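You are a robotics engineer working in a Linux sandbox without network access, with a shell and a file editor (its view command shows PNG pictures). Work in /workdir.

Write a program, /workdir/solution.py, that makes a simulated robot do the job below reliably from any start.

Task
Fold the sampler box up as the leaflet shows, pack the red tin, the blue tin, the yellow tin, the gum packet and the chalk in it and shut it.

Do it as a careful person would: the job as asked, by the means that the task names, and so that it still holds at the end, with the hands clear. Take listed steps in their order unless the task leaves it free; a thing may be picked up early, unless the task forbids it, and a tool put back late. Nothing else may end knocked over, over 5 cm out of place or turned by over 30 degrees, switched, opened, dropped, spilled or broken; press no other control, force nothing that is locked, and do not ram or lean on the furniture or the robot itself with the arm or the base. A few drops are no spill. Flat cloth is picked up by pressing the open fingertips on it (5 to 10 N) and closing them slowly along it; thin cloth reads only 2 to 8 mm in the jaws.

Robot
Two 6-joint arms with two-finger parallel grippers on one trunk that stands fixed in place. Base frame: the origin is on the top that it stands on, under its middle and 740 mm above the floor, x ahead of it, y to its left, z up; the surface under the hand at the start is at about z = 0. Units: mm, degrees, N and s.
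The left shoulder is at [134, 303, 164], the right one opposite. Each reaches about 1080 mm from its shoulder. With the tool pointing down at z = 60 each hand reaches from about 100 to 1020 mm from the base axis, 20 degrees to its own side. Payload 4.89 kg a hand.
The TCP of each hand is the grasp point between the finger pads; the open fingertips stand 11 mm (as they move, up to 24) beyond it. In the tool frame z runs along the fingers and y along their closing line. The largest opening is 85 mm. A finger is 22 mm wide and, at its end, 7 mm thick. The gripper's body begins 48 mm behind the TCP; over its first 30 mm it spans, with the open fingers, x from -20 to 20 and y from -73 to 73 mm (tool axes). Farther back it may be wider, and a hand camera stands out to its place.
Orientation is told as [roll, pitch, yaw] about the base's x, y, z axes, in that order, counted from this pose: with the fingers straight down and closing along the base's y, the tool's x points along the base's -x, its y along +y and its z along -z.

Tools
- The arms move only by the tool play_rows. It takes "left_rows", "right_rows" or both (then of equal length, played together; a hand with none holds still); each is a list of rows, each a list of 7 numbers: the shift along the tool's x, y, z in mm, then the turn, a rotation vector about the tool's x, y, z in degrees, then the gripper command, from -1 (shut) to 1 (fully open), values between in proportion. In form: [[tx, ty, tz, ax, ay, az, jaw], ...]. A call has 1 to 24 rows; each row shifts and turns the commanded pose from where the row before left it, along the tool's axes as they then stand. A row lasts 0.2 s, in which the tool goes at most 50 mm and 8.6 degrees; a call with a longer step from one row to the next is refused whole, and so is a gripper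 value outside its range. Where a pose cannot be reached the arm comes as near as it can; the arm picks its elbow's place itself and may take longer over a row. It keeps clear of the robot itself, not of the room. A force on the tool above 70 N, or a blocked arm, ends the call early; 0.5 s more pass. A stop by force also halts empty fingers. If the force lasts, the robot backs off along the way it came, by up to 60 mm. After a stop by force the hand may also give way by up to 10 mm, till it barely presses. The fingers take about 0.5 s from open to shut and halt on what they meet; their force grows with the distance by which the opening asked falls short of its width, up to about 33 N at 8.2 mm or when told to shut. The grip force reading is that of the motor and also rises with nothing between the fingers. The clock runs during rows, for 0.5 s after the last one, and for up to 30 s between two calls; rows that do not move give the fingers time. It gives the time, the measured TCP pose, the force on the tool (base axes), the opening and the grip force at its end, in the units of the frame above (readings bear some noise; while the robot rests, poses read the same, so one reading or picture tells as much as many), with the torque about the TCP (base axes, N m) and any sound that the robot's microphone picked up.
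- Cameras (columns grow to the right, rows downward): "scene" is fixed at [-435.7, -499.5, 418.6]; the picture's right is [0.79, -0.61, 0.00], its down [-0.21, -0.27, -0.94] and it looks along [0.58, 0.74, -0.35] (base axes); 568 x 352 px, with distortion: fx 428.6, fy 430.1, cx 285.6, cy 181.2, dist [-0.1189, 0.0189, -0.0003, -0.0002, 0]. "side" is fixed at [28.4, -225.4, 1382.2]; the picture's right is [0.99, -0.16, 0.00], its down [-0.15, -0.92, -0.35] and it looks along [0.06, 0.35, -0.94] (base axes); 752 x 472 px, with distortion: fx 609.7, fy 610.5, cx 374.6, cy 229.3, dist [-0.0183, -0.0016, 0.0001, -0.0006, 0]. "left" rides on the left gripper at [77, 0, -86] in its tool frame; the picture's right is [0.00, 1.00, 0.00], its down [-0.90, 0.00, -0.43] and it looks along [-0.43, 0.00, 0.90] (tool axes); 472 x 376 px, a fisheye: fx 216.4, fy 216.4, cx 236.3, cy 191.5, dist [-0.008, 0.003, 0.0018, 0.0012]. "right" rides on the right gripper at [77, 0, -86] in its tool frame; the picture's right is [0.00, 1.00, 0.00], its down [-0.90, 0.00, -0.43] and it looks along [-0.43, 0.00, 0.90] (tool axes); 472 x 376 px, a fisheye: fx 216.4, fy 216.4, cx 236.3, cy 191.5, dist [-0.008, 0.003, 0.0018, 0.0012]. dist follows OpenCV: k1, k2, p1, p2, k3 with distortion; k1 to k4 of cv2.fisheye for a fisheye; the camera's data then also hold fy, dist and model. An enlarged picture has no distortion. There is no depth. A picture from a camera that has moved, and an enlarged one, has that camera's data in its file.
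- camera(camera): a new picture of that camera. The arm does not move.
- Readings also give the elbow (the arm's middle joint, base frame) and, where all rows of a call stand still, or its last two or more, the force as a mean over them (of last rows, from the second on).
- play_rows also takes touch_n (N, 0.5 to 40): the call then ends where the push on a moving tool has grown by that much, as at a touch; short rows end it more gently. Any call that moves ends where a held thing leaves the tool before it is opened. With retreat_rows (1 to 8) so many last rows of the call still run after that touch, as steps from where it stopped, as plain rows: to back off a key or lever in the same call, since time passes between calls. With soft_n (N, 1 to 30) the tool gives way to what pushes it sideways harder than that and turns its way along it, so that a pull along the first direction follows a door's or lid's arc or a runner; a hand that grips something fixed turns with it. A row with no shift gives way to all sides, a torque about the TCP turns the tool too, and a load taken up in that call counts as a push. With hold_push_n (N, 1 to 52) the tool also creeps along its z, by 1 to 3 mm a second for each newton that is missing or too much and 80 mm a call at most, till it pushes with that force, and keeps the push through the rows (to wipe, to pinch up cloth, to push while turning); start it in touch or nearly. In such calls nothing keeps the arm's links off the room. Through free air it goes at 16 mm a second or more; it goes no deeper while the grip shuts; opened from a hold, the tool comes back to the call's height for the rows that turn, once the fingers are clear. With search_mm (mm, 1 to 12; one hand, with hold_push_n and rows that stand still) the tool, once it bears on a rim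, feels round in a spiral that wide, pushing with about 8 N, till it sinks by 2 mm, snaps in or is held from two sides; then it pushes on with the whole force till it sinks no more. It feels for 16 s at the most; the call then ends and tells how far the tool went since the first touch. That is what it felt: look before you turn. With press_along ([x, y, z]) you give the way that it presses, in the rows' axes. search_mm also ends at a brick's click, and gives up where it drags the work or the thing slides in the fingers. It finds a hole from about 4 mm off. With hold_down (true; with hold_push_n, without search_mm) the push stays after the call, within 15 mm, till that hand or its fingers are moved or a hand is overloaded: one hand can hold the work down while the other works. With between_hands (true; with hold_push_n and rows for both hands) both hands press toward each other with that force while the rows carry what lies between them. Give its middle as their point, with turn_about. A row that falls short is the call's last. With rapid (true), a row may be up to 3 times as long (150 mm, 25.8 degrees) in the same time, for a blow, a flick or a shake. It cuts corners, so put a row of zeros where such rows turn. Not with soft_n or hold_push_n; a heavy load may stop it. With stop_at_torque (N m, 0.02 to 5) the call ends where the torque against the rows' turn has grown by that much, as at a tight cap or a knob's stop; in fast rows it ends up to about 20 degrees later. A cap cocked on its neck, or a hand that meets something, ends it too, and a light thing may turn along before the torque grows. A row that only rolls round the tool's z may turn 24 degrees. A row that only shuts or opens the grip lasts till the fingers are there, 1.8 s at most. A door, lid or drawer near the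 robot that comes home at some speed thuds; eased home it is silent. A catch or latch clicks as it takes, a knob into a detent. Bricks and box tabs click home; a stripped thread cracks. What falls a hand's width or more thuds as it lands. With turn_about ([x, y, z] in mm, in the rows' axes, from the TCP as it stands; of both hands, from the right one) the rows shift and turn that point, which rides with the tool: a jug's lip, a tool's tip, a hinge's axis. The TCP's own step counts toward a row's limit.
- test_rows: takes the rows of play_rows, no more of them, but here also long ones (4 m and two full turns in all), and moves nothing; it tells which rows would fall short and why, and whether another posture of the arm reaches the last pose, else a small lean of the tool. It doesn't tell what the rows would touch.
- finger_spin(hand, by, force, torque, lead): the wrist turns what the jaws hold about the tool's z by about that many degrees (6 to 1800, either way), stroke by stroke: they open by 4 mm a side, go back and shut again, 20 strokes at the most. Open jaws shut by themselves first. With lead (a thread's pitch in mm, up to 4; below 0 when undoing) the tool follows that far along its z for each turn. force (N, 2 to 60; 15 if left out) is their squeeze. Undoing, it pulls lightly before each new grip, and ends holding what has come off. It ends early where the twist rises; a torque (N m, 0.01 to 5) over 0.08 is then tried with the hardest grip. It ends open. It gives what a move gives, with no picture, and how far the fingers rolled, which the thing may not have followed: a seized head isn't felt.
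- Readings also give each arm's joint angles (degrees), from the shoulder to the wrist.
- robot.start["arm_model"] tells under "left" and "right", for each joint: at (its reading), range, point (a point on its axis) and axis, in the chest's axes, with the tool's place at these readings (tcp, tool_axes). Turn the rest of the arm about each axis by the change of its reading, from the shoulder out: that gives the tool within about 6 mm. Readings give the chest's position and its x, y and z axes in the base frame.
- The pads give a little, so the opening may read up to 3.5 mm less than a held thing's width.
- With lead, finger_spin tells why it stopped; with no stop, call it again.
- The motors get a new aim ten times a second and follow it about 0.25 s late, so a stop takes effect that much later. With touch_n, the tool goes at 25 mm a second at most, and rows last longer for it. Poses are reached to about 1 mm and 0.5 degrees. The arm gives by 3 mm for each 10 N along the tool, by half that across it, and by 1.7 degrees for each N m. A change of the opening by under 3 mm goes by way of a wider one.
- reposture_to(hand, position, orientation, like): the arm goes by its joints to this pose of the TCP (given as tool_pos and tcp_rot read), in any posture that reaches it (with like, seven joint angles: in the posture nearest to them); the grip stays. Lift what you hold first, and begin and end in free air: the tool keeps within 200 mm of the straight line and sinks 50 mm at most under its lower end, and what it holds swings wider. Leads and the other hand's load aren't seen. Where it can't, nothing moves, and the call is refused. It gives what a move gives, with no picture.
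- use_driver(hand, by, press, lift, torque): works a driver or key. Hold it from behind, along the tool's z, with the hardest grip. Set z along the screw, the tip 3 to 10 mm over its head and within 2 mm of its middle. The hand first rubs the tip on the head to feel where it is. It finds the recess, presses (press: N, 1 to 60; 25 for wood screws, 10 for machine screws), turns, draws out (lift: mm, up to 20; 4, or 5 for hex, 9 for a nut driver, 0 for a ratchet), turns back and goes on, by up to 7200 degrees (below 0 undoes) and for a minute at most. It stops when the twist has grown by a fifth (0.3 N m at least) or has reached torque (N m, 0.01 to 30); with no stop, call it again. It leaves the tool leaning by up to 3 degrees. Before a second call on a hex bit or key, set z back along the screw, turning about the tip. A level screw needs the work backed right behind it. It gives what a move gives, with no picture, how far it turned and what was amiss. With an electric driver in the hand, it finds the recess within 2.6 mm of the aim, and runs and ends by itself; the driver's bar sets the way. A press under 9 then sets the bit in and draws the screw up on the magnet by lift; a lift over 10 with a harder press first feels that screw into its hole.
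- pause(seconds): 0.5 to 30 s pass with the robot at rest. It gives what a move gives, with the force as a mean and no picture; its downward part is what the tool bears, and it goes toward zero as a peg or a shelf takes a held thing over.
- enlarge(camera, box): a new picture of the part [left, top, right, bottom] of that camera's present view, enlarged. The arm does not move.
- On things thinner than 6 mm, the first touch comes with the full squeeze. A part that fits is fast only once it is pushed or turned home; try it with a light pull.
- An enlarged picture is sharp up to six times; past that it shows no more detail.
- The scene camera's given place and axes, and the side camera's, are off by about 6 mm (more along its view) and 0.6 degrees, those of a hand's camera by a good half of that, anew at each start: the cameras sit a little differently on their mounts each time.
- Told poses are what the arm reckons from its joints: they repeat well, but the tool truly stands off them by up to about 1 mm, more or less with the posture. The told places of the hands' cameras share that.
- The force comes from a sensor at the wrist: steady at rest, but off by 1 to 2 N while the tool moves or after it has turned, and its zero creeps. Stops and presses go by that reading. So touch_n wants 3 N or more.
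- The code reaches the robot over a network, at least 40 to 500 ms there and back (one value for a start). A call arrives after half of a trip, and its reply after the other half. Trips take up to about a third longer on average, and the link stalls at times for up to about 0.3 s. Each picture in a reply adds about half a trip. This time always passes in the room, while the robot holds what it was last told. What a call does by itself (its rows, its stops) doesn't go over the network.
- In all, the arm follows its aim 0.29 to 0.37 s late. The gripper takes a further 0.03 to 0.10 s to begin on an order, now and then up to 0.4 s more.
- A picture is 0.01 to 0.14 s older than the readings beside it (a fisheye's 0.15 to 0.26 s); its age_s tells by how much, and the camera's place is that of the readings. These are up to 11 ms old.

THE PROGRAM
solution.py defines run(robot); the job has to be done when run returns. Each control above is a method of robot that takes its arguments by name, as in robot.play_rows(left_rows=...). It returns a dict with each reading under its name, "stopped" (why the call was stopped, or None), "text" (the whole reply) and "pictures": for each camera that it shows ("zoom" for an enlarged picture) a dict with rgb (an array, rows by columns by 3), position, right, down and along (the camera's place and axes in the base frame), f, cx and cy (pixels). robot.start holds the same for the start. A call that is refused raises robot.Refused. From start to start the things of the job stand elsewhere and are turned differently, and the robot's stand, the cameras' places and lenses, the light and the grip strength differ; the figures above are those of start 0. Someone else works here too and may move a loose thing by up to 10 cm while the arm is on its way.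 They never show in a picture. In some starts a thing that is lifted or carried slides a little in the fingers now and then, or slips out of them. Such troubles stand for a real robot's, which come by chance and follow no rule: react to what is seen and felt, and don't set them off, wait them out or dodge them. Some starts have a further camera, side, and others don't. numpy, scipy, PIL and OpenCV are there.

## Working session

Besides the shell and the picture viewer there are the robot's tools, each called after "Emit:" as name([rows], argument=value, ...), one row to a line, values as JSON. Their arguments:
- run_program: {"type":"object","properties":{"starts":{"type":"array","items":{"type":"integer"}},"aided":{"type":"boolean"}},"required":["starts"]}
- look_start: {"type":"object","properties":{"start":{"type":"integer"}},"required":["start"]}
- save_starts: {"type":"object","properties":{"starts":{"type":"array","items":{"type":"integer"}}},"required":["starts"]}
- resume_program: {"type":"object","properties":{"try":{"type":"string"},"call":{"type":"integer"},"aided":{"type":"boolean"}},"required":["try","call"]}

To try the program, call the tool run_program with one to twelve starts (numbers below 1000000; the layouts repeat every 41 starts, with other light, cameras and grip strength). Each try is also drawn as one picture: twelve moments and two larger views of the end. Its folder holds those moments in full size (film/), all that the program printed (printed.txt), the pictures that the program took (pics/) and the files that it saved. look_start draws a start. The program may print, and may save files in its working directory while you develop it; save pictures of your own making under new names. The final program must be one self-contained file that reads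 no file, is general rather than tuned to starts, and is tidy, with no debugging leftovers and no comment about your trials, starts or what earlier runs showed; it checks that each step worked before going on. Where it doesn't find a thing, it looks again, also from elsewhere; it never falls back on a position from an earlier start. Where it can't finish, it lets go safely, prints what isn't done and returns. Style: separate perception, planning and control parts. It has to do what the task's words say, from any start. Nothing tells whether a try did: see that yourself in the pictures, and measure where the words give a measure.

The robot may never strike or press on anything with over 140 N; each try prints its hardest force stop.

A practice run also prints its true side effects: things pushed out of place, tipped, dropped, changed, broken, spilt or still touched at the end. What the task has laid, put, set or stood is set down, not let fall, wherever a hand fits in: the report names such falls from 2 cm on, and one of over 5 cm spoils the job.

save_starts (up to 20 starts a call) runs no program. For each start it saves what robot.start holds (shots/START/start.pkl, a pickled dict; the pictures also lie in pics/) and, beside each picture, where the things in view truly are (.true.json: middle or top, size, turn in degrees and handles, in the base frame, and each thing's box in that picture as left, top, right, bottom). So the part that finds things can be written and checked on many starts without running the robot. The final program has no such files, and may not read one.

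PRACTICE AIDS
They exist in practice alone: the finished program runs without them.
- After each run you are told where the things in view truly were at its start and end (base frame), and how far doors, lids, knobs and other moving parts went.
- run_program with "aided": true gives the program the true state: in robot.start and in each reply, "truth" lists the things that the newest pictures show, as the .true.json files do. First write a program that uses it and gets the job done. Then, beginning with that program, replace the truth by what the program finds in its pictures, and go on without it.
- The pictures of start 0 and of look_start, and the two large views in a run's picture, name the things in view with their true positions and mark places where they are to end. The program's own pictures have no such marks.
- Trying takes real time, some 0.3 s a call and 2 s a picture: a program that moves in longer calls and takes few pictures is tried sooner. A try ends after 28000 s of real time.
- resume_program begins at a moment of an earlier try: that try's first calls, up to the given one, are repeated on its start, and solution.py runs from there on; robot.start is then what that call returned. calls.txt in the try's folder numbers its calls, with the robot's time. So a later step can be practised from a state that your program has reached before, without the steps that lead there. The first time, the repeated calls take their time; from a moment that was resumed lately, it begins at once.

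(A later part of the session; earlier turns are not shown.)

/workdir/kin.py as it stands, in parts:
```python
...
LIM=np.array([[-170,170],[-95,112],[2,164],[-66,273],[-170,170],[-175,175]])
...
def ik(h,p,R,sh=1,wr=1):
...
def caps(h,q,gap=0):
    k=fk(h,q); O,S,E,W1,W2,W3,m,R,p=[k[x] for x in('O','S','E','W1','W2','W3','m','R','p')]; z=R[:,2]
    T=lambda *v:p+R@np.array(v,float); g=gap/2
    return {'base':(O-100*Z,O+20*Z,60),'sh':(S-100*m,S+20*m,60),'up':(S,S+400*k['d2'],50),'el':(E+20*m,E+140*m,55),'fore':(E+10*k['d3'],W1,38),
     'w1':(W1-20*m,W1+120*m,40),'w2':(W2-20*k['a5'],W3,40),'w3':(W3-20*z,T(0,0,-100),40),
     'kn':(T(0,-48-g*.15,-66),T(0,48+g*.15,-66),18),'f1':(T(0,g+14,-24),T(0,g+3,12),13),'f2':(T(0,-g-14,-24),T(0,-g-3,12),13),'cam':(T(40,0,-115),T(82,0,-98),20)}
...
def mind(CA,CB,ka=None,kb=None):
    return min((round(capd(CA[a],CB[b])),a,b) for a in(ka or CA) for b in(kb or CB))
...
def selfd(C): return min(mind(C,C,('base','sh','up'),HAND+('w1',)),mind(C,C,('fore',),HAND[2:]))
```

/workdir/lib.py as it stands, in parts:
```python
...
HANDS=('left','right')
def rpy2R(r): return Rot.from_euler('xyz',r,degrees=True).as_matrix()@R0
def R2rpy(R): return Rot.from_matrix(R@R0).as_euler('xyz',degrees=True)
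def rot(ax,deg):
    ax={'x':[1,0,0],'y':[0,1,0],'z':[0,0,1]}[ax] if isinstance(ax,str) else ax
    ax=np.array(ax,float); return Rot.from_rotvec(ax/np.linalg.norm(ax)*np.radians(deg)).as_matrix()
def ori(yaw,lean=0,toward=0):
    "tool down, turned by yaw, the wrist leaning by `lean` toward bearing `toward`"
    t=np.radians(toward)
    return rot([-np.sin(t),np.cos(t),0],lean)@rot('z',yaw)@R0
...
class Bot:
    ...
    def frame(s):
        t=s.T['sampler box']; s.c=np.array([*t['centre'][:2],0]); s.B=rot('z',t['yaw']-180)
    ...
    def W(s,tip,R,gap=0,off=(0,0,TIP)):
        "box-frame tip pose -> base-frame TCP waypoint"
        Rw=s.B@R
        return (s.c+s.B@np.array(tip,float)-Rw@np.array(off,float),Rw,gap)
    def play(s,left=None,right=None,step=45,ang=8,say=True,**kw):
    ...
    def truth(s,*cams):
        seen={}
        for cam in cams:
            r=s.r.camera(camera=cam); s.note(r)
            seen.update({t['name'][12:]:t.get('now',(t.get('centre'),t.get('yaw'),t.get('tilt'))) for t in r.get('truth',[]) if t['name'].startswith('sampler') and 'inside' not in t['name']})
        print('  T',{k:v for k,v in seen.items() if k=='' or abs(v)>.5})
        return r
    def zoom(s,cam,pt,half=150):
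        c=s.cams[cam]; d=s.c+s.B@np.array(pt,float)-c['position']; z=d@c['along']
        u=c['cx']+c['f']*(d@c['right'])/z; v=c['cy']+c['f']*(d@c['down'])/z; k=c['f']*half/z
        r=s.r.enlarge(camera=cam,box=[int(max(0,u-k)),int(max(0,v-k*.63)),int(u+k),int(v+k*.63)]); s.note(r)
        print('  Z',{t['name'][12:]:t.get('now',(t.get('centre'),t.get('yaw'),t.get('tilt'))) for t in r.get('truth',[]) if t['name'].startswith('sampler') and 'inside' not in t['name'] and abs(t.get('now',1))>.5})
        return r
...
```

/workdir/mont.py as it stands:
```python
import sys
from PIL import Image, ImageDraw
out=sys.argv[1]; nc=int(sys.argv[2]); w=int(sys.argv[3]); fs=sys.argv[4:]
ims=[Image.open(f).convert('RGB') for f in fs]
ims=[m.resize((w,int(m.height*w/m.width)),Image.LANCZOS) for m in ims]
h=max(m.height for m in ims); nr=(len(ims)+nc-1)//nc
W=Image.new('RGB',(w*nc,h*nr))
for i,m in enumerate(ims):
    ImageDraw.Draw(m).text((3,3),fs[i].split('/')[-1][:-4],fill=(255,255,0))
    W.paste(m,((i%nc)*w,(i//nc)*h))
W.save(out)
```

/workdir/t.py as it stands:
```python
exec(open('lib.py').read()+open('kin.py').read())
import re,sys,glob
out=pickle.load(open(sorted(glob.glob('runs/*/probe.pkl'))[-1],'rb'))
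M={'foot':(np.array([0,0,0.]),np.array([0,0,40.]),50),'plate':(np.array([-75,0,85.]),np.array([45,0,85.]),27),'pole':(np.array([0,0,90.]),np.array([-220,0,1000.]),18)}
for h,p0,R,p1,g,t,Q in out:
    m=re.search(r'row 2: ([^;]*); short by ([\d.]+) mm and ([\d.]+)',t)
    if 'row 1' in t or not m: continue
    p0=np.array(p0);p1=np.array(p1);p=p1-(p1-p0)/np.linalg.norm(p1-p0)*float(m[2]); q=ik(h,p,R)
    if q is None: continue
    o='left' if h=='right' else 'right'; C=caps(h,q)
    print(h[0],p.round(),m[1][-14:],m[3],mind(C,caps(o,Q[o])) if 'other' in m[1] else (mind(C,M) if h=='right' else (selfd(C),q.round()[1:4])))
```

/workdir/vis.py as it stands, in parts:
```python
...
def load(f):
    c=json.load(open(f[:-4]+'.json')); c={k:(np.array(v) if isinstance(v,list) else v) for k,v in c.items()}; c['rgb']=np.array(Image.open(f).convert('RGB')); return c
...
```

```bash
cd /workdir; d=$(ls -d runs/* | tail -1); python3 t.py; tail -17 $d/log.txt; tail -2 $d/calls.txt
```

```text
r [ 43.  13. 136.] e robot's body 0.0 (1, 'f2', 'plate')
r [  3.  54. 185.] e robot's body 0.0 (0, 'kn', 'pole')
r [ 33. -18. 168.] e robot's body 0.0 (19, 'f2', 'pole')
r [70. -8. 30.] e robot's body 0.0 (1, 'f1', 'foot')
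r [ 63.  42. 145.] e robot's body 0.0 (1, 'cam', 'pole')
r [82. 93. 79.] e robot's body 0.0 (-14, 'kn', 'plate')
r [ 66.  28. 125.] e robot's body 0.0 (0, 'kn', 'pole')
r [ 44.   8. 181.] e robot's body 0.0 (2, 'kn', 'pole')
r [ 43.   9. 163.] e robot's body 0.0 (23, 'w3', 'pole')
r [73. 68. 51.] e robot's body 0.0 (-8, 'kn', 'plate')
r [94.  7. 96.] e robot's body 0.0 (-1, 'cam', 'pole')
r [ 38.  57. 158.] e robot's body 0.0 (0, 'kn', 'pole')
r [ 89.  14. 109.] e robot's body 0.0 (5, 'f1', 'plate')
r [ 28. -14. 133.] e robot's body 0.0 (-3, 'f2', 'plate')
r [ 76. 140. 128.] e robot's body 1.0 (1, 'w2', 'pole')
r [ 21. -10. 184.] e robot's body 0.0 (6, 'f1', 'pole')
r [106.  56.  27.] e robot's body 0.0 (-20, 'kn', 'plate')
r [32. 34. 92.] e robot's body 0.0 (-13, 'f2', 'plate')
r [49. 14. 79.] e robot's body 0.0 (-38, 'f1', 'plate')
r [ 32.   8. 176.] e robot's body 0.0 (0, 'cam', 'pole')
r [59. 42. 54.] e robot's body 0.0 (-17, 'kn', 'plate')
r [31. 60. 59.] e robot's body 0.0 (-1, 'cam', 'pole')
r [ 33. -18. 125.] e robot's body 0.0 (-8, 'f1', 'plate')
r [167. 185.  65.]  the other arm 0.0 (6, 'kn', 'sh')
r [192. 180. 100.]  the other arm 0.0 (11, 'kn', 'sh')
r [102. 169.  47.]  the other arm 0.0 (12, 'w2', 'up')
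r [195. 205.  74.]  the other arm 0.0 (21, 'w3', 'sh')
r [209. 151. 139.]  the other arm 0.0 (21, 'cam', 'up')
r [134. 169. 104.]  the other arm 0.0 (36, 'kn', 'up')
r [102. 173. 114.]  the other arm 0.0 (30, 'kn', 'up')
r [233. 227.  97.]  the other arm 0.0 (23, 'cam', 'sh')
r [203. 246.  48.]  the other arm 0.0 (6, 'kn', 'sh')
r [205. 162. 100.]  the other arm 0.0 (17, 'w3', 'up')
r [150. 204.  73.]  the other arm 0.0 (2, 'kn', 'sh')
r [198. 182.  78.]  the other arm 0.0 (26, 'w3', 'sh')
r [142. 164. 125.]  the other arm 0.0 (33, 'kn', 'up')
r [ 97. 157.  77.]  the other arm 0.0 (20, 'w2', 'up')
r [203. 191. 118.]  the other arm 0.0 (34, 'w3', 'sh')
r [224. 174. 148.]  the other arm 0.0 (-14, 'kn', 'w3')
r [215. 336.  88.]  the other arm 0.0 (-59, 'w3', 'cam')
r [ 92. 194. 113.]  the other arm 0.0 (12, 'kn', 'sh')
r [147. 175.  74.]  the other arm 0.0 (2, 'cam', 'sh')
r [205. 272.  98.]  the other arm 0.0 (-27, 'w3', 'w3')
r [165. 192. 137.]  the other arm 0.0 (-1, 'w3', 'w2')
r [138. 169. 128.]  the other arm 0.0 (2, 'w3', 'w2')
r [161. 246.  46.]  the other arm 0.0 (26, 'kn', 'sh')
r [211. 224.  41.]  the other arm 0.0 (-15, 'w3', 'cam')
r [187. 152.  96.] e robot's body 0.0 (3, 'w2', 'pole')
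r [127. 198.  66.]  the other arm 0.0 (-1, 'cam', 'sh')
r [113. 170. 143.]  the other arm 0.0 (13, 'cam', 'sh')
r [159. 222. 135.]  the other arm 0.0 (-5, 'kn', 'cam')
r [161. 281.  27.]  the other arm 0.0 (-13, 'w3', 'cam')
r [239. 277.  34.]  the other arm 0.0 (-21, 'w3', 'cam')
r [ 93. 209. 140.]  the other arm 0.0 (26, 'cam', 'up')
r [ 90. 192. 128.]  the other arm 0.0 (5, 'kn', 'sh')
r [ 90. 203.  27.]  the other arm 0.0 (15, 'kn', 'sh')
r [177. 181.  82.]  the other arm 0.0 (-21, 'w3', 'kn')
r [141. 203. 116.]  the other arm 0.0 (3, 'kn', 'kn')
r [210. 260.  30.]  the other arm 0.0 (-7, 'kn', 'f1')
r [183. 177. 128.]  the other arm 0.0 (-13, 'f1', 'kn')
r [203. 147. 130.]  the other arm 0.0 (-37, 'kn', 'cam')
r [133. 214.  47.]  the other arm 0.0 (3, 'w3', 'kn')
r [128. 190.  50.]  the other arm 0.0 (0, 'cam', 'kn')
r [164. 218. 149.]  the other arm 0.0 (1, 'f2', 'kn')
r [231. 220. 145.]  the other arm 0.0 (-45, 'kn', 'w3')
r [115. 256. 130.]  the other arm 0.0 (15, 'w3', 'kn')
r [165. 204.  91.]  the other arm 0.0 (-2, 'f2', 'f1')
r [179. 139.  92.]  the other arm 0.0 (-56, 'w3', 'cam')
r [186. 275.  77.]  the other arm 0.0 (-28, 'cam', 'kn')
r [189. 122.  90.]  the other arm 0.0 (-20, 'kn', 'w3')
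r [147. 266. 112.]  the other arm 0.0 (-18, 'cam', 'w3')
r [126. 135. 130.]  the other arm 0.0 (-29, 'kn', 'cam')
r [170. 163. 114.]  the other arm 0.0 (-35, 'w3', 'cam')
r [208. 125.  95.]  the other arm 0.0 (-5, 'w3', 'cam')
r [198. 175. 137.]  the other arm 0.0 (-17, 'f2', 'kn')
r [202. 153. 101.]  the other arm 0.0 (-55, 'cam', 'w3')
r [118. 128.  52.] e robot's body 0.0 (2, 'w2', 'pole')
r [143. 125. 122.]  the other arm 0.0 (-37, 'kn', 'cam')
r [179. 157.  70.]  the other arm 0.0 (-31, 'w3', 'cam')
r [172. 162. 109.]  the other arm 0.0 (-47, 'kn', 'w3')
r [171. 196.  68.]  the other arm 0.0 (-39, 'w3', 'kn')
l [187. 235.  33.] e robot's body 0.0 ((33, 'up', 'w2'), array([-22., 159., 136.]))
l [179. 261.  42.] e robot's body 0.0 ((27, 'sh', 'kn'), array([-16., 152.,  98.]))
l [154. 313. 104.] e robot's body 0.0 ((24, 'sh', 'kn'), array([-25., 144.,  83.]))
l [ 73. 279.  73.] e robot's body 0.0 ((13, 'sh', 'cam'), array([-36., 153.,  98.]))
l [193. 212.  66.] e robot's body 0.0 ((20, 'sh', 'cam'), array([-35., 156., 114.]))
l [135. 266. 120.] e robot's body 0.0 ((24, 'sh', 'kn'), array([-49., 150.,  95.]))
l [225. 103.  66.] e robot's body 0.0 ((29, 'up', 'w2'), array([-15., 159., 153.]))
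l [166. 270.  73.] e robot's body 0.0 ((17, 'sh', 'cam'), array([-46., 157., 106.]))
l [144. 269.  79.] e robot's body 0.0 ((14, 'sh', 'cam'), array([-36., 152., 101.]))
l [150. 214.  87.] e robot's body 0.0 ((25, 'sh', 'kn'), array([-45., 154., 103.]))
l [144. 254.  85.] e robot's body 0.0 ((27, 'sh', 'kn'), array([-47., 155., 106.]))
l [130. 231.  76.] e robot's body 0.0 ((28, 'sh', 'kn'), array([-48., 157., 108.]))
l [180. 149.  46.] e robot's body 0.0 ((32, 'up', 'w2'), array([-20., 159., 146.]))
l [135. 307.  62.] e robot's body 0.0 ((27, 'sh', 'cam'), array([-35., 157., 108.]))
l [165. 242.  95.] e robot's body 0.0 ((23, 'sh', 'cam'), array([-43., 153., 109.]))
l [171. 202. 113.] e robot's body 0.0 ((21, 'sh', 'kn'), array([-48., 152.,  96.]))
l [147. 270.  92.] e robot's body 0.0 ((26, 'sh', 'kn'), array([-51., 156., 105.]))
l [147. 305.  89.] e robot's body 0.0 ((26, 'sh', 'cam'), array([-40., 154., 101.]))
l [122. 248.  26.] e robot's body 0.0 ((23, 'sh', 'cam'), array([-24., 159., 124.]))
l [152. 274.  84.] e robot's body 0.0 ((19, 'sh', 'cam'), array([-48., 155., 103.]))
l [164. 179.  89.] e robot's body 0.0 ((23, 'sh', 'kn'), array([-43., 155., 100.]))
l [154. 335.  90.] e robot's body 0.0 ((17, 'sh', 'kn'), array([-33., 150.,  93.]))
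l [128. 239.  27.] e robot's body 0.0 ((25, 'sh', 'kn'), array([-22., 156., 106.]))
l [200. 197.  46.] e robot's body 0.0 ((35, 'up', 'w2'), array([-29., 159., 130.]))
l [145. 255. 108.] e robot's body 0.0 ((26, 'sh', 'kn'), array([-47., 151.,  97.]))
l [183. 230.  72.] e robot's body 0.0 ((36, 'sh', 'kn'), array([-47., 158., 112.]))
l [150. 104.  32.] e robot's body 0.0 ((28, 'up', 'w2'), array([ -7., 159., 167.]))
l [129. 250.  99.] e robot's body 0.0 ((26, 'sh', 'kn'), array([-40., 150.,  95.]))
l [199. 121.  53.] e robot's body 0.0 ((30, 'up', 'w2'), array([-16., 159., 158.]))
l [143. 199.  31.] e robot's body 0.0 ((35, 'up', 'w2'), array([-27., 159., 126.]))
l [ 85. 275.  57.] e robot's body 0.0 ((19, 'sh', 'kn'), array([-37., 156., 104.]))
l [125. 289.  95.] e robot's body 0.0 ((22, 'sh', 'kn'), array([-41., 152.,  97.]))
l [193. 220.  68.] e robot's body 0.0 ((18, 'sh', 'cam'), array([-39., 157., 114.]))
l [144. 236. 118.] e robot's body 0.0 ((26, 'sh', 'kn'), array([-52., 152.,  99.]))
l [141. 229.  72.] e robot's body 0.0 ((28, 'sh', 'kn'), array([-44., 156., 105.]))
l [196. 164. 107.] e robot's body 0.0 ((38, 'base', 'w1'), array([-46., 158., 125.]))
l [175. 276. 112.] e robot's body 0.0 ((25, 'sh', 'kn'), array([-52., 152.,  99.]))
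l [166. 203.  74.] e robot's body 0.0 ((27, 'sh', 'kn'), array([-43., 156., 104.]))
l [150. 297. 118.] e robot's body 0.0 ((28, 'sh', 'kn'), array([-46., 150.,  93.]))
46 r tip [ 29.1 -64.7   9.3] err [-0.9  0.3 -0.7] F [-0.9 -3.7  0.8] gap 0.0 q [  64   19  122  144   75 -110]
48 r tip [ 29.4 -64.8   5.2] err [-0.6  0.2  6.2] F [-3.4 -9.2 20. ] gap 0.0 q [  64   20  122  144   75 -109]
52 l tip [141.9  50.8   9. ] err [-0.1  0.8 -1. ] F [1.5 0.6 3.6] gap 0.0 q [ 20 -20 158 137  90 104]
53 l tip [142.   50.7   0.4] err [-0.   0.7 -0.1] F [-1.1  1.2  8.2] gap 0.0 q [ 20 -18 158 141  90 104]
55 l tip [137.9  50.3   0.5] err [2.8 0.3 0. ] F [2.1 0.4 6. ] gap 0.0 q [ 21 -19 159 141  90 105]
56 l tip [137.9  50.3   0.5] err [3.8 0.3 0. ] F [2.2 0.2 6. ] gap 0.0 q [ 21 -19 159 140  90 105]
57 l tip [137.9  50.3   0.5] err [4.8 0.3 0. ] F [2.3 0.4 6.3] gap 0.0 q [ 21 -19 159 140  90 105]
58 l tip [136.9  50.6   3.5] err [ 4.   0.6 -1.2] F [1.1 0.2 3.4] gap 0.0 q [ 21 -20 159 139  90 105]
  T {'': ([72.0, 183.0, 2.0], 174.0, 0)}
60 l tip [135.8  50.5   7.5] err [ 3.5  0.5 -1.3] F [0.6 0.2 3.9] gap 0.0 q [ 21 -21 158 138  90 105]
  T {'': ([72.0, 184.0, 2.0], 174.0, 0)}
61 l tip [135.9  50.5  11.5] err [ 4.5  0.5 -1.4] F [0.7 0.6 3.1] gap 0.0 q [ 21 -22 158 136  90 105]
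  T {'': ([72.0, 184.0, 2.0], 174.0, 0)}
63 l tip [134.3  50.   16.2] err [ 4.   0.  -0.7] F [1.1 0.4 2.5] gap 0.0 q [ 21 -24 158 134  90 105]
  T {'': ([72.0, 184.0, 2.0], 174.0, 0)}
64 l tip [130.5  50.2  23.2] err [ 3.7  0.2 -1.3] F [1.1 0.1 2.9] gap 0.0 q [ 21 -26 157 131  90 105]
  T {'': ([72.0, 184.0, 2.0], 174.0, 0)}
163 64.4 s play_rows
164 64.6 s camera
```

```bash
cd /workdir; cat >> lib.py <<'E'
def tipz(g): return 10.1+np.sqrt(57.5**2-(g/2-5.7)**2)-44
sind=lambda a:np.sin(np.radians(a)); cosd=lambda a:np.cos(np.radians(a))
E
cat > body.py <<'E'
def main(robot):
    b=Bot(robot); b.frame(); W=b.W; b.cams=robot.start['pictures']
    b.play(right=[([250,100,300],ori(0),85)],left=[([300,780,330],ori(0),85),([100,850,330],ori(0),85)])
    R=ori(90); g=62; o=(0,0,tipz(g))
    b.play(right=[W([0,0,150],R,g,o),W([0,0,10],R,g,o)])
    for z in (5,4,3,2,1,0): b.play(right=[W([0,0,z],R,g,o)],step=3)
    b.play(right=[W([0,-40,0],R,g,o)],step=5); b.truth('right')
    b.play(right=[W([0,-40,0],ori(100),g,o)],ang=2); b.truth('right')
    b.play(right=[W([0,0,0],ori(100),g,o)],step=20); b.truth('right')
    b.play(right=[W([0,0,20],ori(100),g,o)]); b.frame()
    # tool +y is -u: finger A at +y
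    A=lambda u,z,phi,g: W([u,0,z],rot('y',-phi)@R,g,(0,g/2+(6.5 if phi>0 else 0),tipz(g)))
    b.play(right=[A(72,15,-2,62),A(72,6,-2,62)])
    b.play(right=[A(72,1.5,-1.5,62)],step=3)
    b.play(right=[A(72,1,-1.5,58)]);b.play(right=[A(72,1,-1.5,54)]); b.truth('right')
    for phi in (5,15,30,45):
        b.play(right=[A(72-6.5,1,phi,54 if phi<20 else 51)],ang=3); b.truth('right')
    b.zoom('scene',[50,0,30],150)
    b.play(right=[A(72-6.5,1,45,70)]*3); b.truth('right')
    robot.pause(seconds=5); b.truth('right')
    robot.pause(seconds=20); b.truth('right')
E
cat lib.py kin.py body.py > solution.py
```

```text
(no output)
```

Emit:
run_program(starts=[0], aided=true)

```text
start 0: the program ran to its end; ended at 65 s after 35 calls; force stops 0; side effects: sampler is still touched; picture: runs/008_start0/film.png
truly, at the start (base frame, mm): sampler box middle [72.0, 183.0, 2.0], turned 174.0 degrees; tin middle [316.0, 402.0, 18.0], turned -114.0 degrees; sampler box inside top [71.0, 182.0, 3.0], turned 174.0 degrees; tin middle [306.0, 333.0, 18.0], turned -99.0 degrees; tin middle [295.0, 264.0, 18.0], turned -84.0 degrees; gum packet middle [284.0, 188.0, 18.0], turned -99.0 degrees; chalk middle [271.0, 105.0, 18.0], turned -99.0 degrees; leaflet middle [520.0, 219.0, 133.0], turned -99.0 degrees; order board middle [294.0, 254.0, 7.0], turned -99.0 degrees; sampler box left back ear middle [165.0, 67.0, 2.0], turned to 0.0 degrees (shut 90.0, open 0.0); sampler box left side middle [177.0, 172.0, 2.0], turned to 0.0 degrees (shut 90.0, open 0.0); sampler box left lid wing middle [144.0, -35.0, 2.0], turned to 0.0 degrees (shut 90.0, open 0.0); tube socket middle [359.0, -230.0, 21.0], turned -90.0 degrees; yoke middle [284.0, -222.0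, 16.0], turned -90.0 degrees; empty paint tube middle [189.0, -198.0, 45.0], turned -90.0 degrees; sampler box left front ear middle [188.0, 279.0, 2.0], turned to -0.0 degrees (shut 90.0, open 0.0)
truly, at the end (base frame, mm): sampler box middle [68.0, 182.0, 2.0], turned 174.0 degrees; tin middle [316.0, 402.0, 18.0], turned -114.0 degrees; sampler box inside top [68.0, 180.0, 3.0], turned 174.0 degrees; tin middle [306.0, 333.0, 18.0], turned -99.0 degrees; tin middle [295.0, 264.0, 18.0], turned -84.0 degrees; gum packet middle [284.0, 188.0, 18.0], turned -99.0 degrees; chalk middle [271.0, 105.0, 18.0], turned -99.0 degrees; sampler box left side middle [173.0, 170.0, 2.0], turned to 1.3 degrees (shut 90.0, open 0.0); sampler box left back ear middle [161.0, 66.0, 2.0], turned to 0.3 degrees (shut 90.0, open 0.0); sampler box left front ear middle [185.0, 277.0, 2.0], turned to 0.0 degrees (shut 90.0, open 0.0); sampler box front wall middle [79.0, 287.0, 2.0], turned to 0.1 degrees (shut 90.0, open 0.0); sampler box back wall middle [56.0, 77.0, 2.0], turned to 0.0 degrees (shut 90.0, open 0.0); sampler box wall top middle [82.0, 314.0, 2.0], turned to -0.0 degrees (shut 90.0, open 0.0); order board middle [294.0, 254.0, 7.0], turned -99.0 degrees; sampler box inner wall middle [85.0, 341.0, 2.0], turned to -0.0 degrees (shut 90.0, open 0.0); sampler box right side middle [-37.0, 193.0, 2.0], turned to 0.2 degrees (shut 90.0, open 0.0)
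truly, parts that move: sampler box left back ear turns from 90 (shut) to 0 (open) degrees: 0 at the start, 0 to 0.3 on the way, 0.3 at the end; sampler box left side turns from 90 (shut) to 0 (open) degrees: 0 at the start, 0 to 1.4 on the way, 1.3 at the end; sampler box left lid wing turns from 90 (shut) to 0 (open) degrees: 0 at the start, 0 to 0 on the way, 0 at the end; sampler box left front ear turns from 90 (shut) to 0 (open) degrees: -0 at the start, -0 to -0 on the way, 0 at the end; sampler box back wall turns from 90 (shut) to 0 (open) degrees: -0 at the start, -0 to -0 on the way, 0 at the end; sampler box front wall turns from 90 (shut) to 0 (open) degrees: -0 at the start, -0 to 0.1 on the way, 0.1 at the end; sampler box right side turns from 90 (shut) to 0 (open) degrees: 0 at the start, 0 to 0.2 on the way, 0.2 at the end; sampler box wall top turns from 90 (shut) to 0 (open) degrees: -0 at the start, -0 to -0 on the way, -0 at the end
```

```bash
cd /workdir; d=$(ls -d runs/* | tail -1); sed 's/ q \[.*//' $d/log.txt;  python3 mont.py m.png 4 400 $(ls $d/pics/*.png | tail -9 | head -8)
```

```text
3 l tip [-42.  666.  307.2] err [-0.2 -0.2  0.5] F [-0.8 -0.2  0.3] gap 85.2
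3 r tip [185.3 -63.7 277. ] err [-0.4  0.3  0.3] F [-0.4  0.4 -0.5] gap 85.2
7 r tip [-0.1  0.2  4.9] err [-0.1  0.3  0.5] F [-1.7 -2.1  1.1] gap 62.1
8 r tip [-0.2 -0.  -0.2] err [-0.2 -0.   0.4] F [-1.6 -2.6  0.9] gap 62.1
9 r tip [-0.3 -0.1 -1.3] err [-0.3 -0.1  0.3] F [-1.5 -2.2  0.6] gap 62.1
10 r tip [-0.2 -0.  -2.2] err [-0.2 -0.   0.4] F [-1.9 -1.9  1.4] gap 62.1
11 r tip [-0.2 -0.  -2.3] err [-0.2 -0.   1.3] F [-1.6 -3.1  3.5] gap 62.1
12 r tip [-0.2 -0.  -2.4] err [-0.2 -0.   2.2] F [-1.9 -3.7  5.7] gap 62.4
14 r tip [-0.1 -0.  -2.6] err [-0.1 -0.   3. ] F [-1.9 -4.6  8.5] gap 62.7
16 r tip [  0.7 -38.3  -2.5] err [0.7 1.7 3.1] F [-1.6  0.8  8.1] gap 62.4
  T {'': ([69.0, 153.0, 2.0], 174.0, 0)}
18 r tip [  0.  -39.3  -2.6] err [0.  0.6 3. ] F [-1.1 -1.6  7.6] gap 62.7
  T {'': ([69.0, 153.0, 2.0], 174.0, 0)}
20 r tip [ 0.4 -0.6 -2.7] err [ 0.5 -0.6  2.9] F [-0.7 -6.7  9.3] gap 62.7
  T {'': ([71.0, 182.0, 2.0], 174.0, 0)}
21 r tip [ 0.2  0.1 14.6] err [0.2 0.  0.2] F [-1.5 -2.8  0.6] gap 62.1
23 r tip [103.3   0.2  -0.4] err [0.6 0.2 0.3] F [-1.  -2.4  1. ] gap 62.1
24 r tip [103.5   0.2  -3.2] err [0.6 0.1 1.7] F [-1.5 -2.3  3.1] gap 62.4
26 r tip [101.3   0.4  -2.6] err [0.5 0.4 1.8] F [-0.7 -3.4  5.4] gap 58.8
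28 r tip [100.    0.6  -1.6] err [1.2 0.5 1.9] F [ 1.5 -3.2  5.2] gap 54.3
  T {'': ([69.0, 182.0, 2.0], 174.0, 0)}
   !! ['stopped in row 3 (right hand): the held thing left the tool; the commanded pose is now the measured one']
29 r tip [99.4  0.4  1. ] err [0. 0. 0.] F [-0.9 -2.5  1.7] gap 53.7
  T {'': ([68.0, 182.0, 2.0], 174.0, 0), 'left side': 1.4}
32 r tip [98.4  0.2  7.4] err [-0.4  0.2  1.4] F [-0.7 -3.2  5.1] gap 54.0
  T {'': ([68.0, 182.0, 2.0], 174.0, 0), 'left side': 1.4}
34 r tip [94.4 -0.  15.1] err [-0.4 -0.1  0.9] F [-0.1 -2.3  3.7] gap 50.7
  T {'': ([69.0, 182.0, 2.0], 174.0, 0), 'left side': 1.4}
36 r tip [90.  -0.1 21.8] err [-0.4 -0.2  0.5] F [-0.1 -0.6  4.5] gap 50.7
  T {'': ([69.0, 182.0, 2.0], 174.0, 0), 'left side': 1.3}
  Z {'': ([69.0, 182.0, 2.0], 174.0, 0), 'left side': 1.3}
38 r tip [99.4  0.  25.6] err [-0.9 -0.   0.7] F [-1.6 -2.   4.8] gap 69.9
  T {'': ([68.0, 182.0, 2.0], 174.0, 0), 'left side': 1.3}
  T {'': ([68.0, 182.0, 2.0], 174.0, 0), 'left side': 1.3}
  T {'': ([68.0, 182.0, 2.0], 174.0, 0), 'left side': 1.3}
```

View /workdir/m.png

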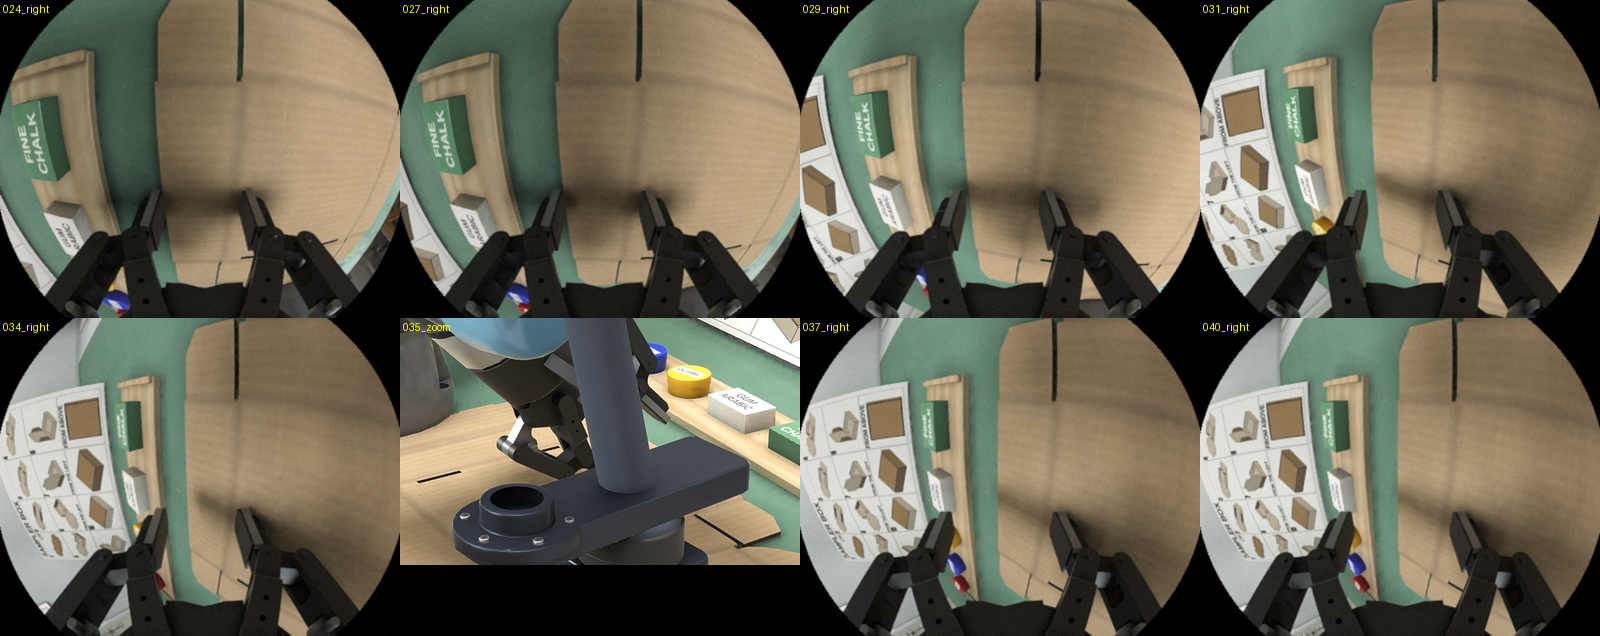

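```bash
cd /workdir; cat > body.py <<'E'
def main(robot):
    b=Bot(robot); b.frame(); W=b.W; b.cams=robot.start['pictures']
    b.play(right=[([250,100,300],ori(0),85)],left=[([300,780,330],ori(0),85),([100,850,330],ori(0),85)],say=0)
    R=ori(90); g=62; o=(0,0,tipz(g))
    b.play(right=[W([0,0,150],R,g,o),W([0,0,20],R,g,o)],say=0)
    A=lambda u,z,phi,g,v=0: W([u,v,z],rot('y',-phi)@R,g,(0,g/2+(6.5 if phi>0 else 0),tipz(g)))
    sg=-1
    for z,tilt in ((2,0),(1,0),(-3,0),(-7,0),(1,15),(-2,15)):
        Rt=ori(90,tilt,-90)
        o2=(11 if tilt else 0,0,tipz(g))
        b.play(right=[W([0,0,10],Rt,g,o2),W([0,0,5],Rt,g,o2),W([0,0,z],Rt,g,o2),W([0,0,z],Rt,g,o2)])
        b.play(right=[W([0,40*sg,z],Rt,g,o2)],step=10); b.truth('right'); 
        b.play(right=[W([0,40*sg,10],Rt,g,o2)],say=0); b.frame(); sg=-sg
    b.play(right=[A(58,15,-3,76),A(58,6,-3,76)])
    b.play(right=[A(58,-2,-2.2,76)],step=3)
    b.play(right=[A(58,-2,-2.2,72),A(60,-2,-2.2,68)]); b.truth('right')
    for phi,g in ((6,64),(15,60),(25,56),(35,52)):
        u=129-g-6.5-(1 if phi<20 else 3 if phi<30 else 4)
        b.play(right=[A(u,-2,phi,g)],ang=8); b.truth('right')
    b.play(right=[A(u,0,35,70)]*3); b.truth('right')
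    robot.pause(seconds=10); b.truth('right')
E
cat lib.py kin.py body.py > solution.py
```

```text
(no output)
```

Emit:
run_program(starts=[0], aided=true)

```text
start 0: the program ran to its end; ended at 61 s after 42 calls; force stops 0; side effects: sampler is still touched; picture: runs/009_start0/film.png
truly, at the start (base frame, mm): sampler box middle [72.0, 183.0, 2.0], turned 174.0 degrees; tin middle [316.0, 402.0, 18.0], turned -114.0 degrees; sampler box inside top [71.0, 182.0, 3.0], turned 174.0 degrees; tin middle [306.0, 333.0, 18.0], turned -99.0 degrees; tin middle [295.0, 264.0, 18.0], turned -84.0 degrees; gum packet middle [284.0, 188.0, 18.0], turned -99.0 degrees; chalk middle [271.0, 105.0, 18.0], turned -99.0 degrees; leaflet middle [520.0, 219.0, 133.0], turned -99.0 degrees; order board middle [294.0, 254.0, 7.0], turned -99.0 degrees; sampler box left back ear middle [165.0, 67.0, 2.0], turned to 0.0 degrees (shut 90.0, open 0.0); sampler box left side middle [177.0, 172.0, 2.0], turned to 0.0 degrees (shut 90.0, open 0.0); sampler box left lid wing middle [144.0, -35.0, 2.0], turned to 0.0 degrees (shut 90.0, open 0.0); tube socket middle [359.0, -230.0, 21.0], turned -90.0 degrees; yoke middle [284.0, -222.0, 16.0], turned -90.0 degrees; empty paint tube middle [189.0, -198.0, 45.0], turned -90.0 degrees; sampler box left front ear middle [188.0, 279.0, 2.0], turned to -0.0 degrees (shut 90.0, open 0.0)
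truly, at the end (base frame, mm): sampler box middle [86.0, 199.0, 2.0], turned 173.0 degrees; tin middle [316.0, 402.0, 18.0], turned -114.0 degrees; sampler box inside top [86.0, 197.0, 3.0], turned 173.0 degrees; tin middle [306.0, 333.0, 18.0], turned -99.0 degrees; tin middle [295.0, 264.0, 18.0], turned -84.0 degrees; gum packet middle [284.0, 188.0, 18.0], turned -99.0 degrees; chalk middle [271.0, 105.0, 18.0], turned -99.0 degrees; sampler box left side middle [191.0, 186.0, 2.0], turned to 0.3 degrees (shut 90.0, open 0.0); sampler box left back ear middle [178.0, 82.0, 2.0], turned to 0.3 degrees (shut 90.0, open 0.0); sampler box left front ear middle [204.0, 293.0, 2.0], turned to 0.3 degrees (shut 90.0, open 0.0); sampler box back wall middle [73.0, 94.0, 2.0], turned to 0.0 degrees (shut 90.0, open 0.0); sampler box front wall middle [99.0, 304.0, 2.0], turned to 0.1 degrees (shut 90.0, open 0.0); order board middle [294.0, 254.0, 7.0], turned -99.0 degrees; sampler box wall top middle [102.0, 331.0, 2.0], turned to -0.0 degrees (shut 90.0, open 0.0); sampler box inner wall middle [105.0, 358.0, 2.0], turned to -0.0 degrees (shut 90.0, open 0.0); sampler box right side middle [-19.0, 212.0, 2.0], turned to 0.5 degrees (shut 90.0, open 0.0)
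truly, parts that move: sampler box left back ear turns from 90 (shut) to 0 (open) degrees: 0 at the start, 0 to 0.4 on the way, 0.3 at the end; sampler box left side turns from 90 (shut) to 0 (open) degrees: 0 at the start, 0 to 0.4 on the way, 0.3 at the end; sampler box left lid wing turns from 90 (shut) to 0 (open) degrees: 0 at the start, 0 to 0 on the way, 0 at the end; sampler box left front ear turns from 90 (shut) to 0 (open) degrees: -0 at the start, -0 to 0.3 on the way, 0.3 at the end; sampler box back wall turns from 90 (shut) to 0 (open) degrees: -0 at the start, -0 to 0.1 on the way, 0 at the end; sampler box right side turns from 90 (shut) to 0 (open) degrees: 0 at the start, 0 to 0.5 on the way, 0.5 at the end; sampler box front wall turns from 90 (shut) to 0 (open) degrees: -0 at the start, -0 to 0.2 on the way, 0.1 at the end; sampler box wall top turns from 90 (shut) to 0 (open) degrees: -0 at the start, -0 to -0 on the way, -0 at the end
```

```bash
cd /workdir; d=$(ls -d runs/* | tail -1); sed 's/ q \[.*//' $d/log.txt;  python3 mont.py m.png 4 400 $(ls $d/pics/*.png | tail -5 | head -4)
```

```text
8 r tip [-0.3  0.1 -2.2] err [-0.3  0.1  1.4] F [-1.8 -3.2  3.5] gap 62.4
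10 r tip [  0.2 -40.3  -2.3] err [ 0.2 -0.3  1.3] F [-1.1 -0.6  3.8] gap 62.4
  T {'': ([72.0, 165.0, 2.0], 173.0, 0)}
13 r tip [ 0.4  0.2 -2.5] err [0.5 0.2 2.1] F [-1.9 -4.3  5.6] gap 62.4
15 r tip [-0.1 39.9 -2.3] err [-0.1 -0.1  2.3] F [-1.6 -4.9  7.5] gap 62.4
  T {'': ([74.0, 188.0, 2.0], 173.0, 0)}
18 r tip [ 0.3  0.  -2.9] err [0.3 0.  5.7] F [-0.5 -6.9 13.2] gap 63.3
20 r tip [  0.7 -37.7  -3.4] err [0.7 2.1 5.2] F [-0.7  1.  11.2] gap 63.6
  T {'': ([71.0, 159.0, 2.0], 174.0, 0)}
   !! ['stopped in row 1 (right hand): the held thing left the tool; the commanded pose is now the measured one']
23 r tip [-0.5 -0.3 -3.5] err [-0.5 -0.3  9.1] F [-1.5 -9.9 24.3] gap 65.1
25 r tip [ 0.1 39.9 -8. ] err [ 0.1 -0.1  4.6] F [-2.6 -7.3 13.3] gap 66.3
  T {'': ([75.0, 187.0, 2.0], 174.0, 0)}
   !! ['stopped in row 1 (right hand): the held thing left the tool; the commanded pose is now the measured one']
29 r tip [ 0.4 12.   0.6] err [ 0.4 -0.1  2.1] F [-1.4 -3.4  5. ] gap 62.1
30 r tip [  0.1 -27.4   0.8] err [0.1 0.5 2.3] F [-0.7 -1.2  5.8] gap 62.1
  T {'': ([73.0, 169.0, 2.0], 173.0, 0)}
33 r tip [ 0.3 12.   0.1] err [ 0.3 -0.1  4.6] F [-0.8 -5.2 11.4] gap 62.7
35 r tip [-0.3 50.6 -1.1] err [-0.3 -1.4  3.4] F [-0.1 -6.4  9.7] gap 63.9
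  T {'': ([76.0, 198.0, 2.0], 174.0, 0)}
   !! ['stopped in row 1 (right hand): the held thing left the tool; the commanded pose is now the measured one']
38 r tip [95.5 -0.1 -5. ] err [ 0.1 -0.1  0.6] F [-0.9 -3.1  0.3] gap 75.6
40 r tip [96.1  0.2 -8.4] err [0.5 0.2 4.7] F [-0.6 -6.8 12.2] gap 77.1
41 r tip [95.5  0.8 -6.2] err [1.8 0.8 4.3] F [ 3.1 -4.8  9.7] gap 69.9
  T {'': ([78.0, 198.0, 2.0], 173.0, 0)}
   !! ['stopped in row 2 (right hand): the held thing left the tool; the commanded pose is now the measured one']
43 r tip [95.8  0.8  0.5] err [0. 0. 0.] F [-1.8 -2.7  3.7] gap 64.5
  T {'': ([77.0, 199.0, 2.0], 174.0, 0)}
45 r tip [96.6  1.1  5.6] err [-1.1  1.   3.2] F [-5.9 -3.6 12.3] gap 62.1
  T {'': ([79.0, 199.0, 2.0], 174.0, 0)}
46 r tip [95.2  0.8  9.3] err [-1.3  0.6  0.5] F [-2.6 -2.5  5.3] gap 56.7
  T {'': ([84.0, 199.0, 2.0], 173.0, 0)}
48 r tip [95.5  0.2 13.7] err [ 0.3  0.2 -0.2] F [-0.6 -2.1  4.3] gap 52.5
  T {'': ([87.0, 198.0, 2.0], 173.0, 0)}
50 r tip [105.4   0.   16.9] err [ 0.3  0.  -0.7] F [-1.  -2.   3.5] gap 71.1
  T {'': ([86.0, 199.0, 2.0], 173.0, 0)}
  T {'': ([86.0, 199.0, 2.0], 173.0, 0)}
```

```bash
cd /workdir; python3 - <<'E'
s=open('kin.py').read()
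s=s.replace("'sh':(S-100*m,S+20*m,60),'up':(S,S+400*k['d2'],50)","'sh':(S-100*m,S+20*m,85),'up':(S,S+400*k['d2'],80)").replace("(O-100*Z,O+20*Z,60)","(O-130*Z,O+20*Z,85)").replace("[2,164]","[2,159]")
s+='''
MAST={'foot':(np.array([0,0,0.]),np.array([0,0,40.]),52),'plate':(np.array([-75,0,85.]),np.array([35,0,85.]),25),'pole':(np.array([0,0,90.]),np.array([-220,0,1000.]),21)}
'''
open('kin.py','w').write(s)
E
cat > dry.py <<'E'
import sys
src=open('solution.py').read(); exec(src)
class Mock:
    Refused=Exception
    def __init__(s,n):
        import glob
        s.start=pickle.load(open(f'shots/{n}/start.pkl','rb')); s.start['truth']=sum((json.load(open(f))['things'] for f in glob.glob(f'shots/{n}/pics/*.true.json')),[])
        s.d=dict(s.start); s.n=0
    def play_rows(s,**kw):
        d=s.d; worst={}; s.n+=1
        for i in range(len(kw.get('left_rows') or kw.get('right_rows'))):
            C={}
            for h in HANDS:
                p=np.array(d[h+'_tool_pos']);R=rpy2R(d[h+'_tcp_rot'])
                if h+'_rows' in kw:
                    r=kw[h+'_rows'][i]; p=p+R@r[:3]; R=R@Rot.from_rotvec(r[3:6],degrees=True).as_matrix(); d[h+'_finger_gap']=(r[6]+1)*42.5
                d[h+'_tool_pos']=p; d[h+'_tcp_rot']=R2rpy(R); q=ik(h,p,R)
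                if q is None: worst[h+'ik']=(-99,i); q=np.delete(d[h+'_joint angles'],2)
                d[h+'_joint angles']=np.insert(q,2,0); C[h]=caps(h,q,d[h+'_finger_gap'])
                m=np.minimum(q-LIM[:,0],LIM[:,1]-q)
                for k,v in((h+'lim',(round(m.min())+3,int(m.argmin()))),(h+'self',selfd(C[h])),(h+'mast',mind(C[h],MAST))): worst[k]=min(worst.get(k,v),v)
            v=mind(C['left'],C['right']); worst['both']=min(worst.get('both',v),v)
        w={k:v for k,v in worst.items() if v[0]<5}
        if w: builtins.print('call',s.n,w,[fr.lineno-NL for fr in __import__('traceback').extract_stack() if fr.name=='main'])
        d['text']=''; return dict(d)
    def __getattr__(s,k): return lambda **kw: dict(s.d)
NL=src.count('\n')-open('body.py').read().count('\n')
print=lambda *a,**k:None
main(Mock(int(sys.argv[1])))
E
cat > body.py <<'E'
def main(robot):
    b=Bot(robot); b.frame(); W=b.W; b.cams=robot.start['pictures']
    b.play(right=[([250,0,300],ori(0),85)],left=[([300,780,330],ori(0),85),([100,850,330],ori(0),85)],say=0)
    R=ori(90); g=62; o=(0,0,tipz(g))
    b.play(right=[W([0,0,150],R,g,o),W([0,0,10],R,g,o),W([0,0,-2],R,g,o)],say=0)
    b.play(right=[W([-65,-20,-2],R,g,o)],step=10); b.truth('right')
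    b.play(right=[W([-65,-20,10],R,g,o)]);b.play(right=[W([-65,-20,100],R,g,o)]);b.frame()
    R=ori(180,45,180)
    b.play(right=[W([-140,-30,100],R,0)])
    Rl=ori(0,25,-20)
    b.play(left=[([300,780,330],ori(0),0),([400,450,300],ori(0),0),([300,150,200],ori(0),0),W([60,-40,100],Rl),W([60,-40,15],Rl)])
    b.play(left=[W([60,-40,3],Rl)],step=4)
    b.play(right=[W([-145,-30,-12],R,0)]); b.truth('side')
    for u,z in ((-130,-12),(-120,-12),(-120,-6),(-120,0),(-120,8),(-110,14),(-130,10),(-150,10)):
        b.play(right=[W([u,-30,z],R,0)]*3,step=4); b.truth('side')
    for u,z in ((-110,14),(-100,22),(-130,10),(-100,22),(-90,30),(-130,20),(-90,30),(-75,32),(-130,30)):
        b.play(right=[W([u,-30,z],R,0)]*3,step=6); b.truth('side')
    robot.pause(seconds=10); b.truth('side')
E
cat lib.py kin.py body.py > solution.py; python3 dry.py 0
```

```text
call 3 {'rightmast': (-2, 'w2', 'pole')} [6]
call 4 {'rightmast': (-1, 'w2', 'pole')} [7]
call 6 {'rightmast': (-54, 'fore', 'pole')} [9]
call 7 {'rightmast': (-54, 'fore', 'pole')} [11]
call 8 {'rightmast': (-54, 'fore', 'pole')} [11]
call 9 {'rightmast': (-54, 'fore', 'pole')} [12]
call 10 {'rightmast': (-58, 'fore', 'pole')} [13]
call 11 {'rightmast': (-55, 'fore', 'pole')} [15]
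call 12 {'rightmast': (-59, 'fore', 'pole')} [15]
call 13 {'rightmast': (-57, 'fore', 'pole')} [15]
call 14 {'rightmast': (-56, 'fore', 'pole')} [15]
call 15 {'rightmast': (-56, 'fore', 'pole')} [15]
call 16 {'rightmast': (-53, 'fore', 'pole')} [15]
call 17 {'rightmast': (-58, 'fore', 'pole')} [15]
call 18 {'rightmast': (-56, 'fore', 'pole')} [15]
call 19 {'rightmast': (-58, 'fore', 'pole')} [17]
call 20 {'rightmast': (-47, 'fore', 'pole')} [17]
call 21 {'rightmast': (-58, 'fore', 'pole')} [17]
call 22 {'rightmast': (-57, 'fore', 'pole')} [17]
call 23 {'rightmast': (-41, 'fore', 'pole')} [17]
call 24 {'rightmast': (-59, 'fore', 'pole')} [17]
call 25 {'rightmast': (-56, 'fore', 'pole')} [17]
call 26 {'rightmast': (-34, 'fore', 'pole')} [17]
call 27 {'rightmast': (-58, 'fore', 'pole')} [17]
```

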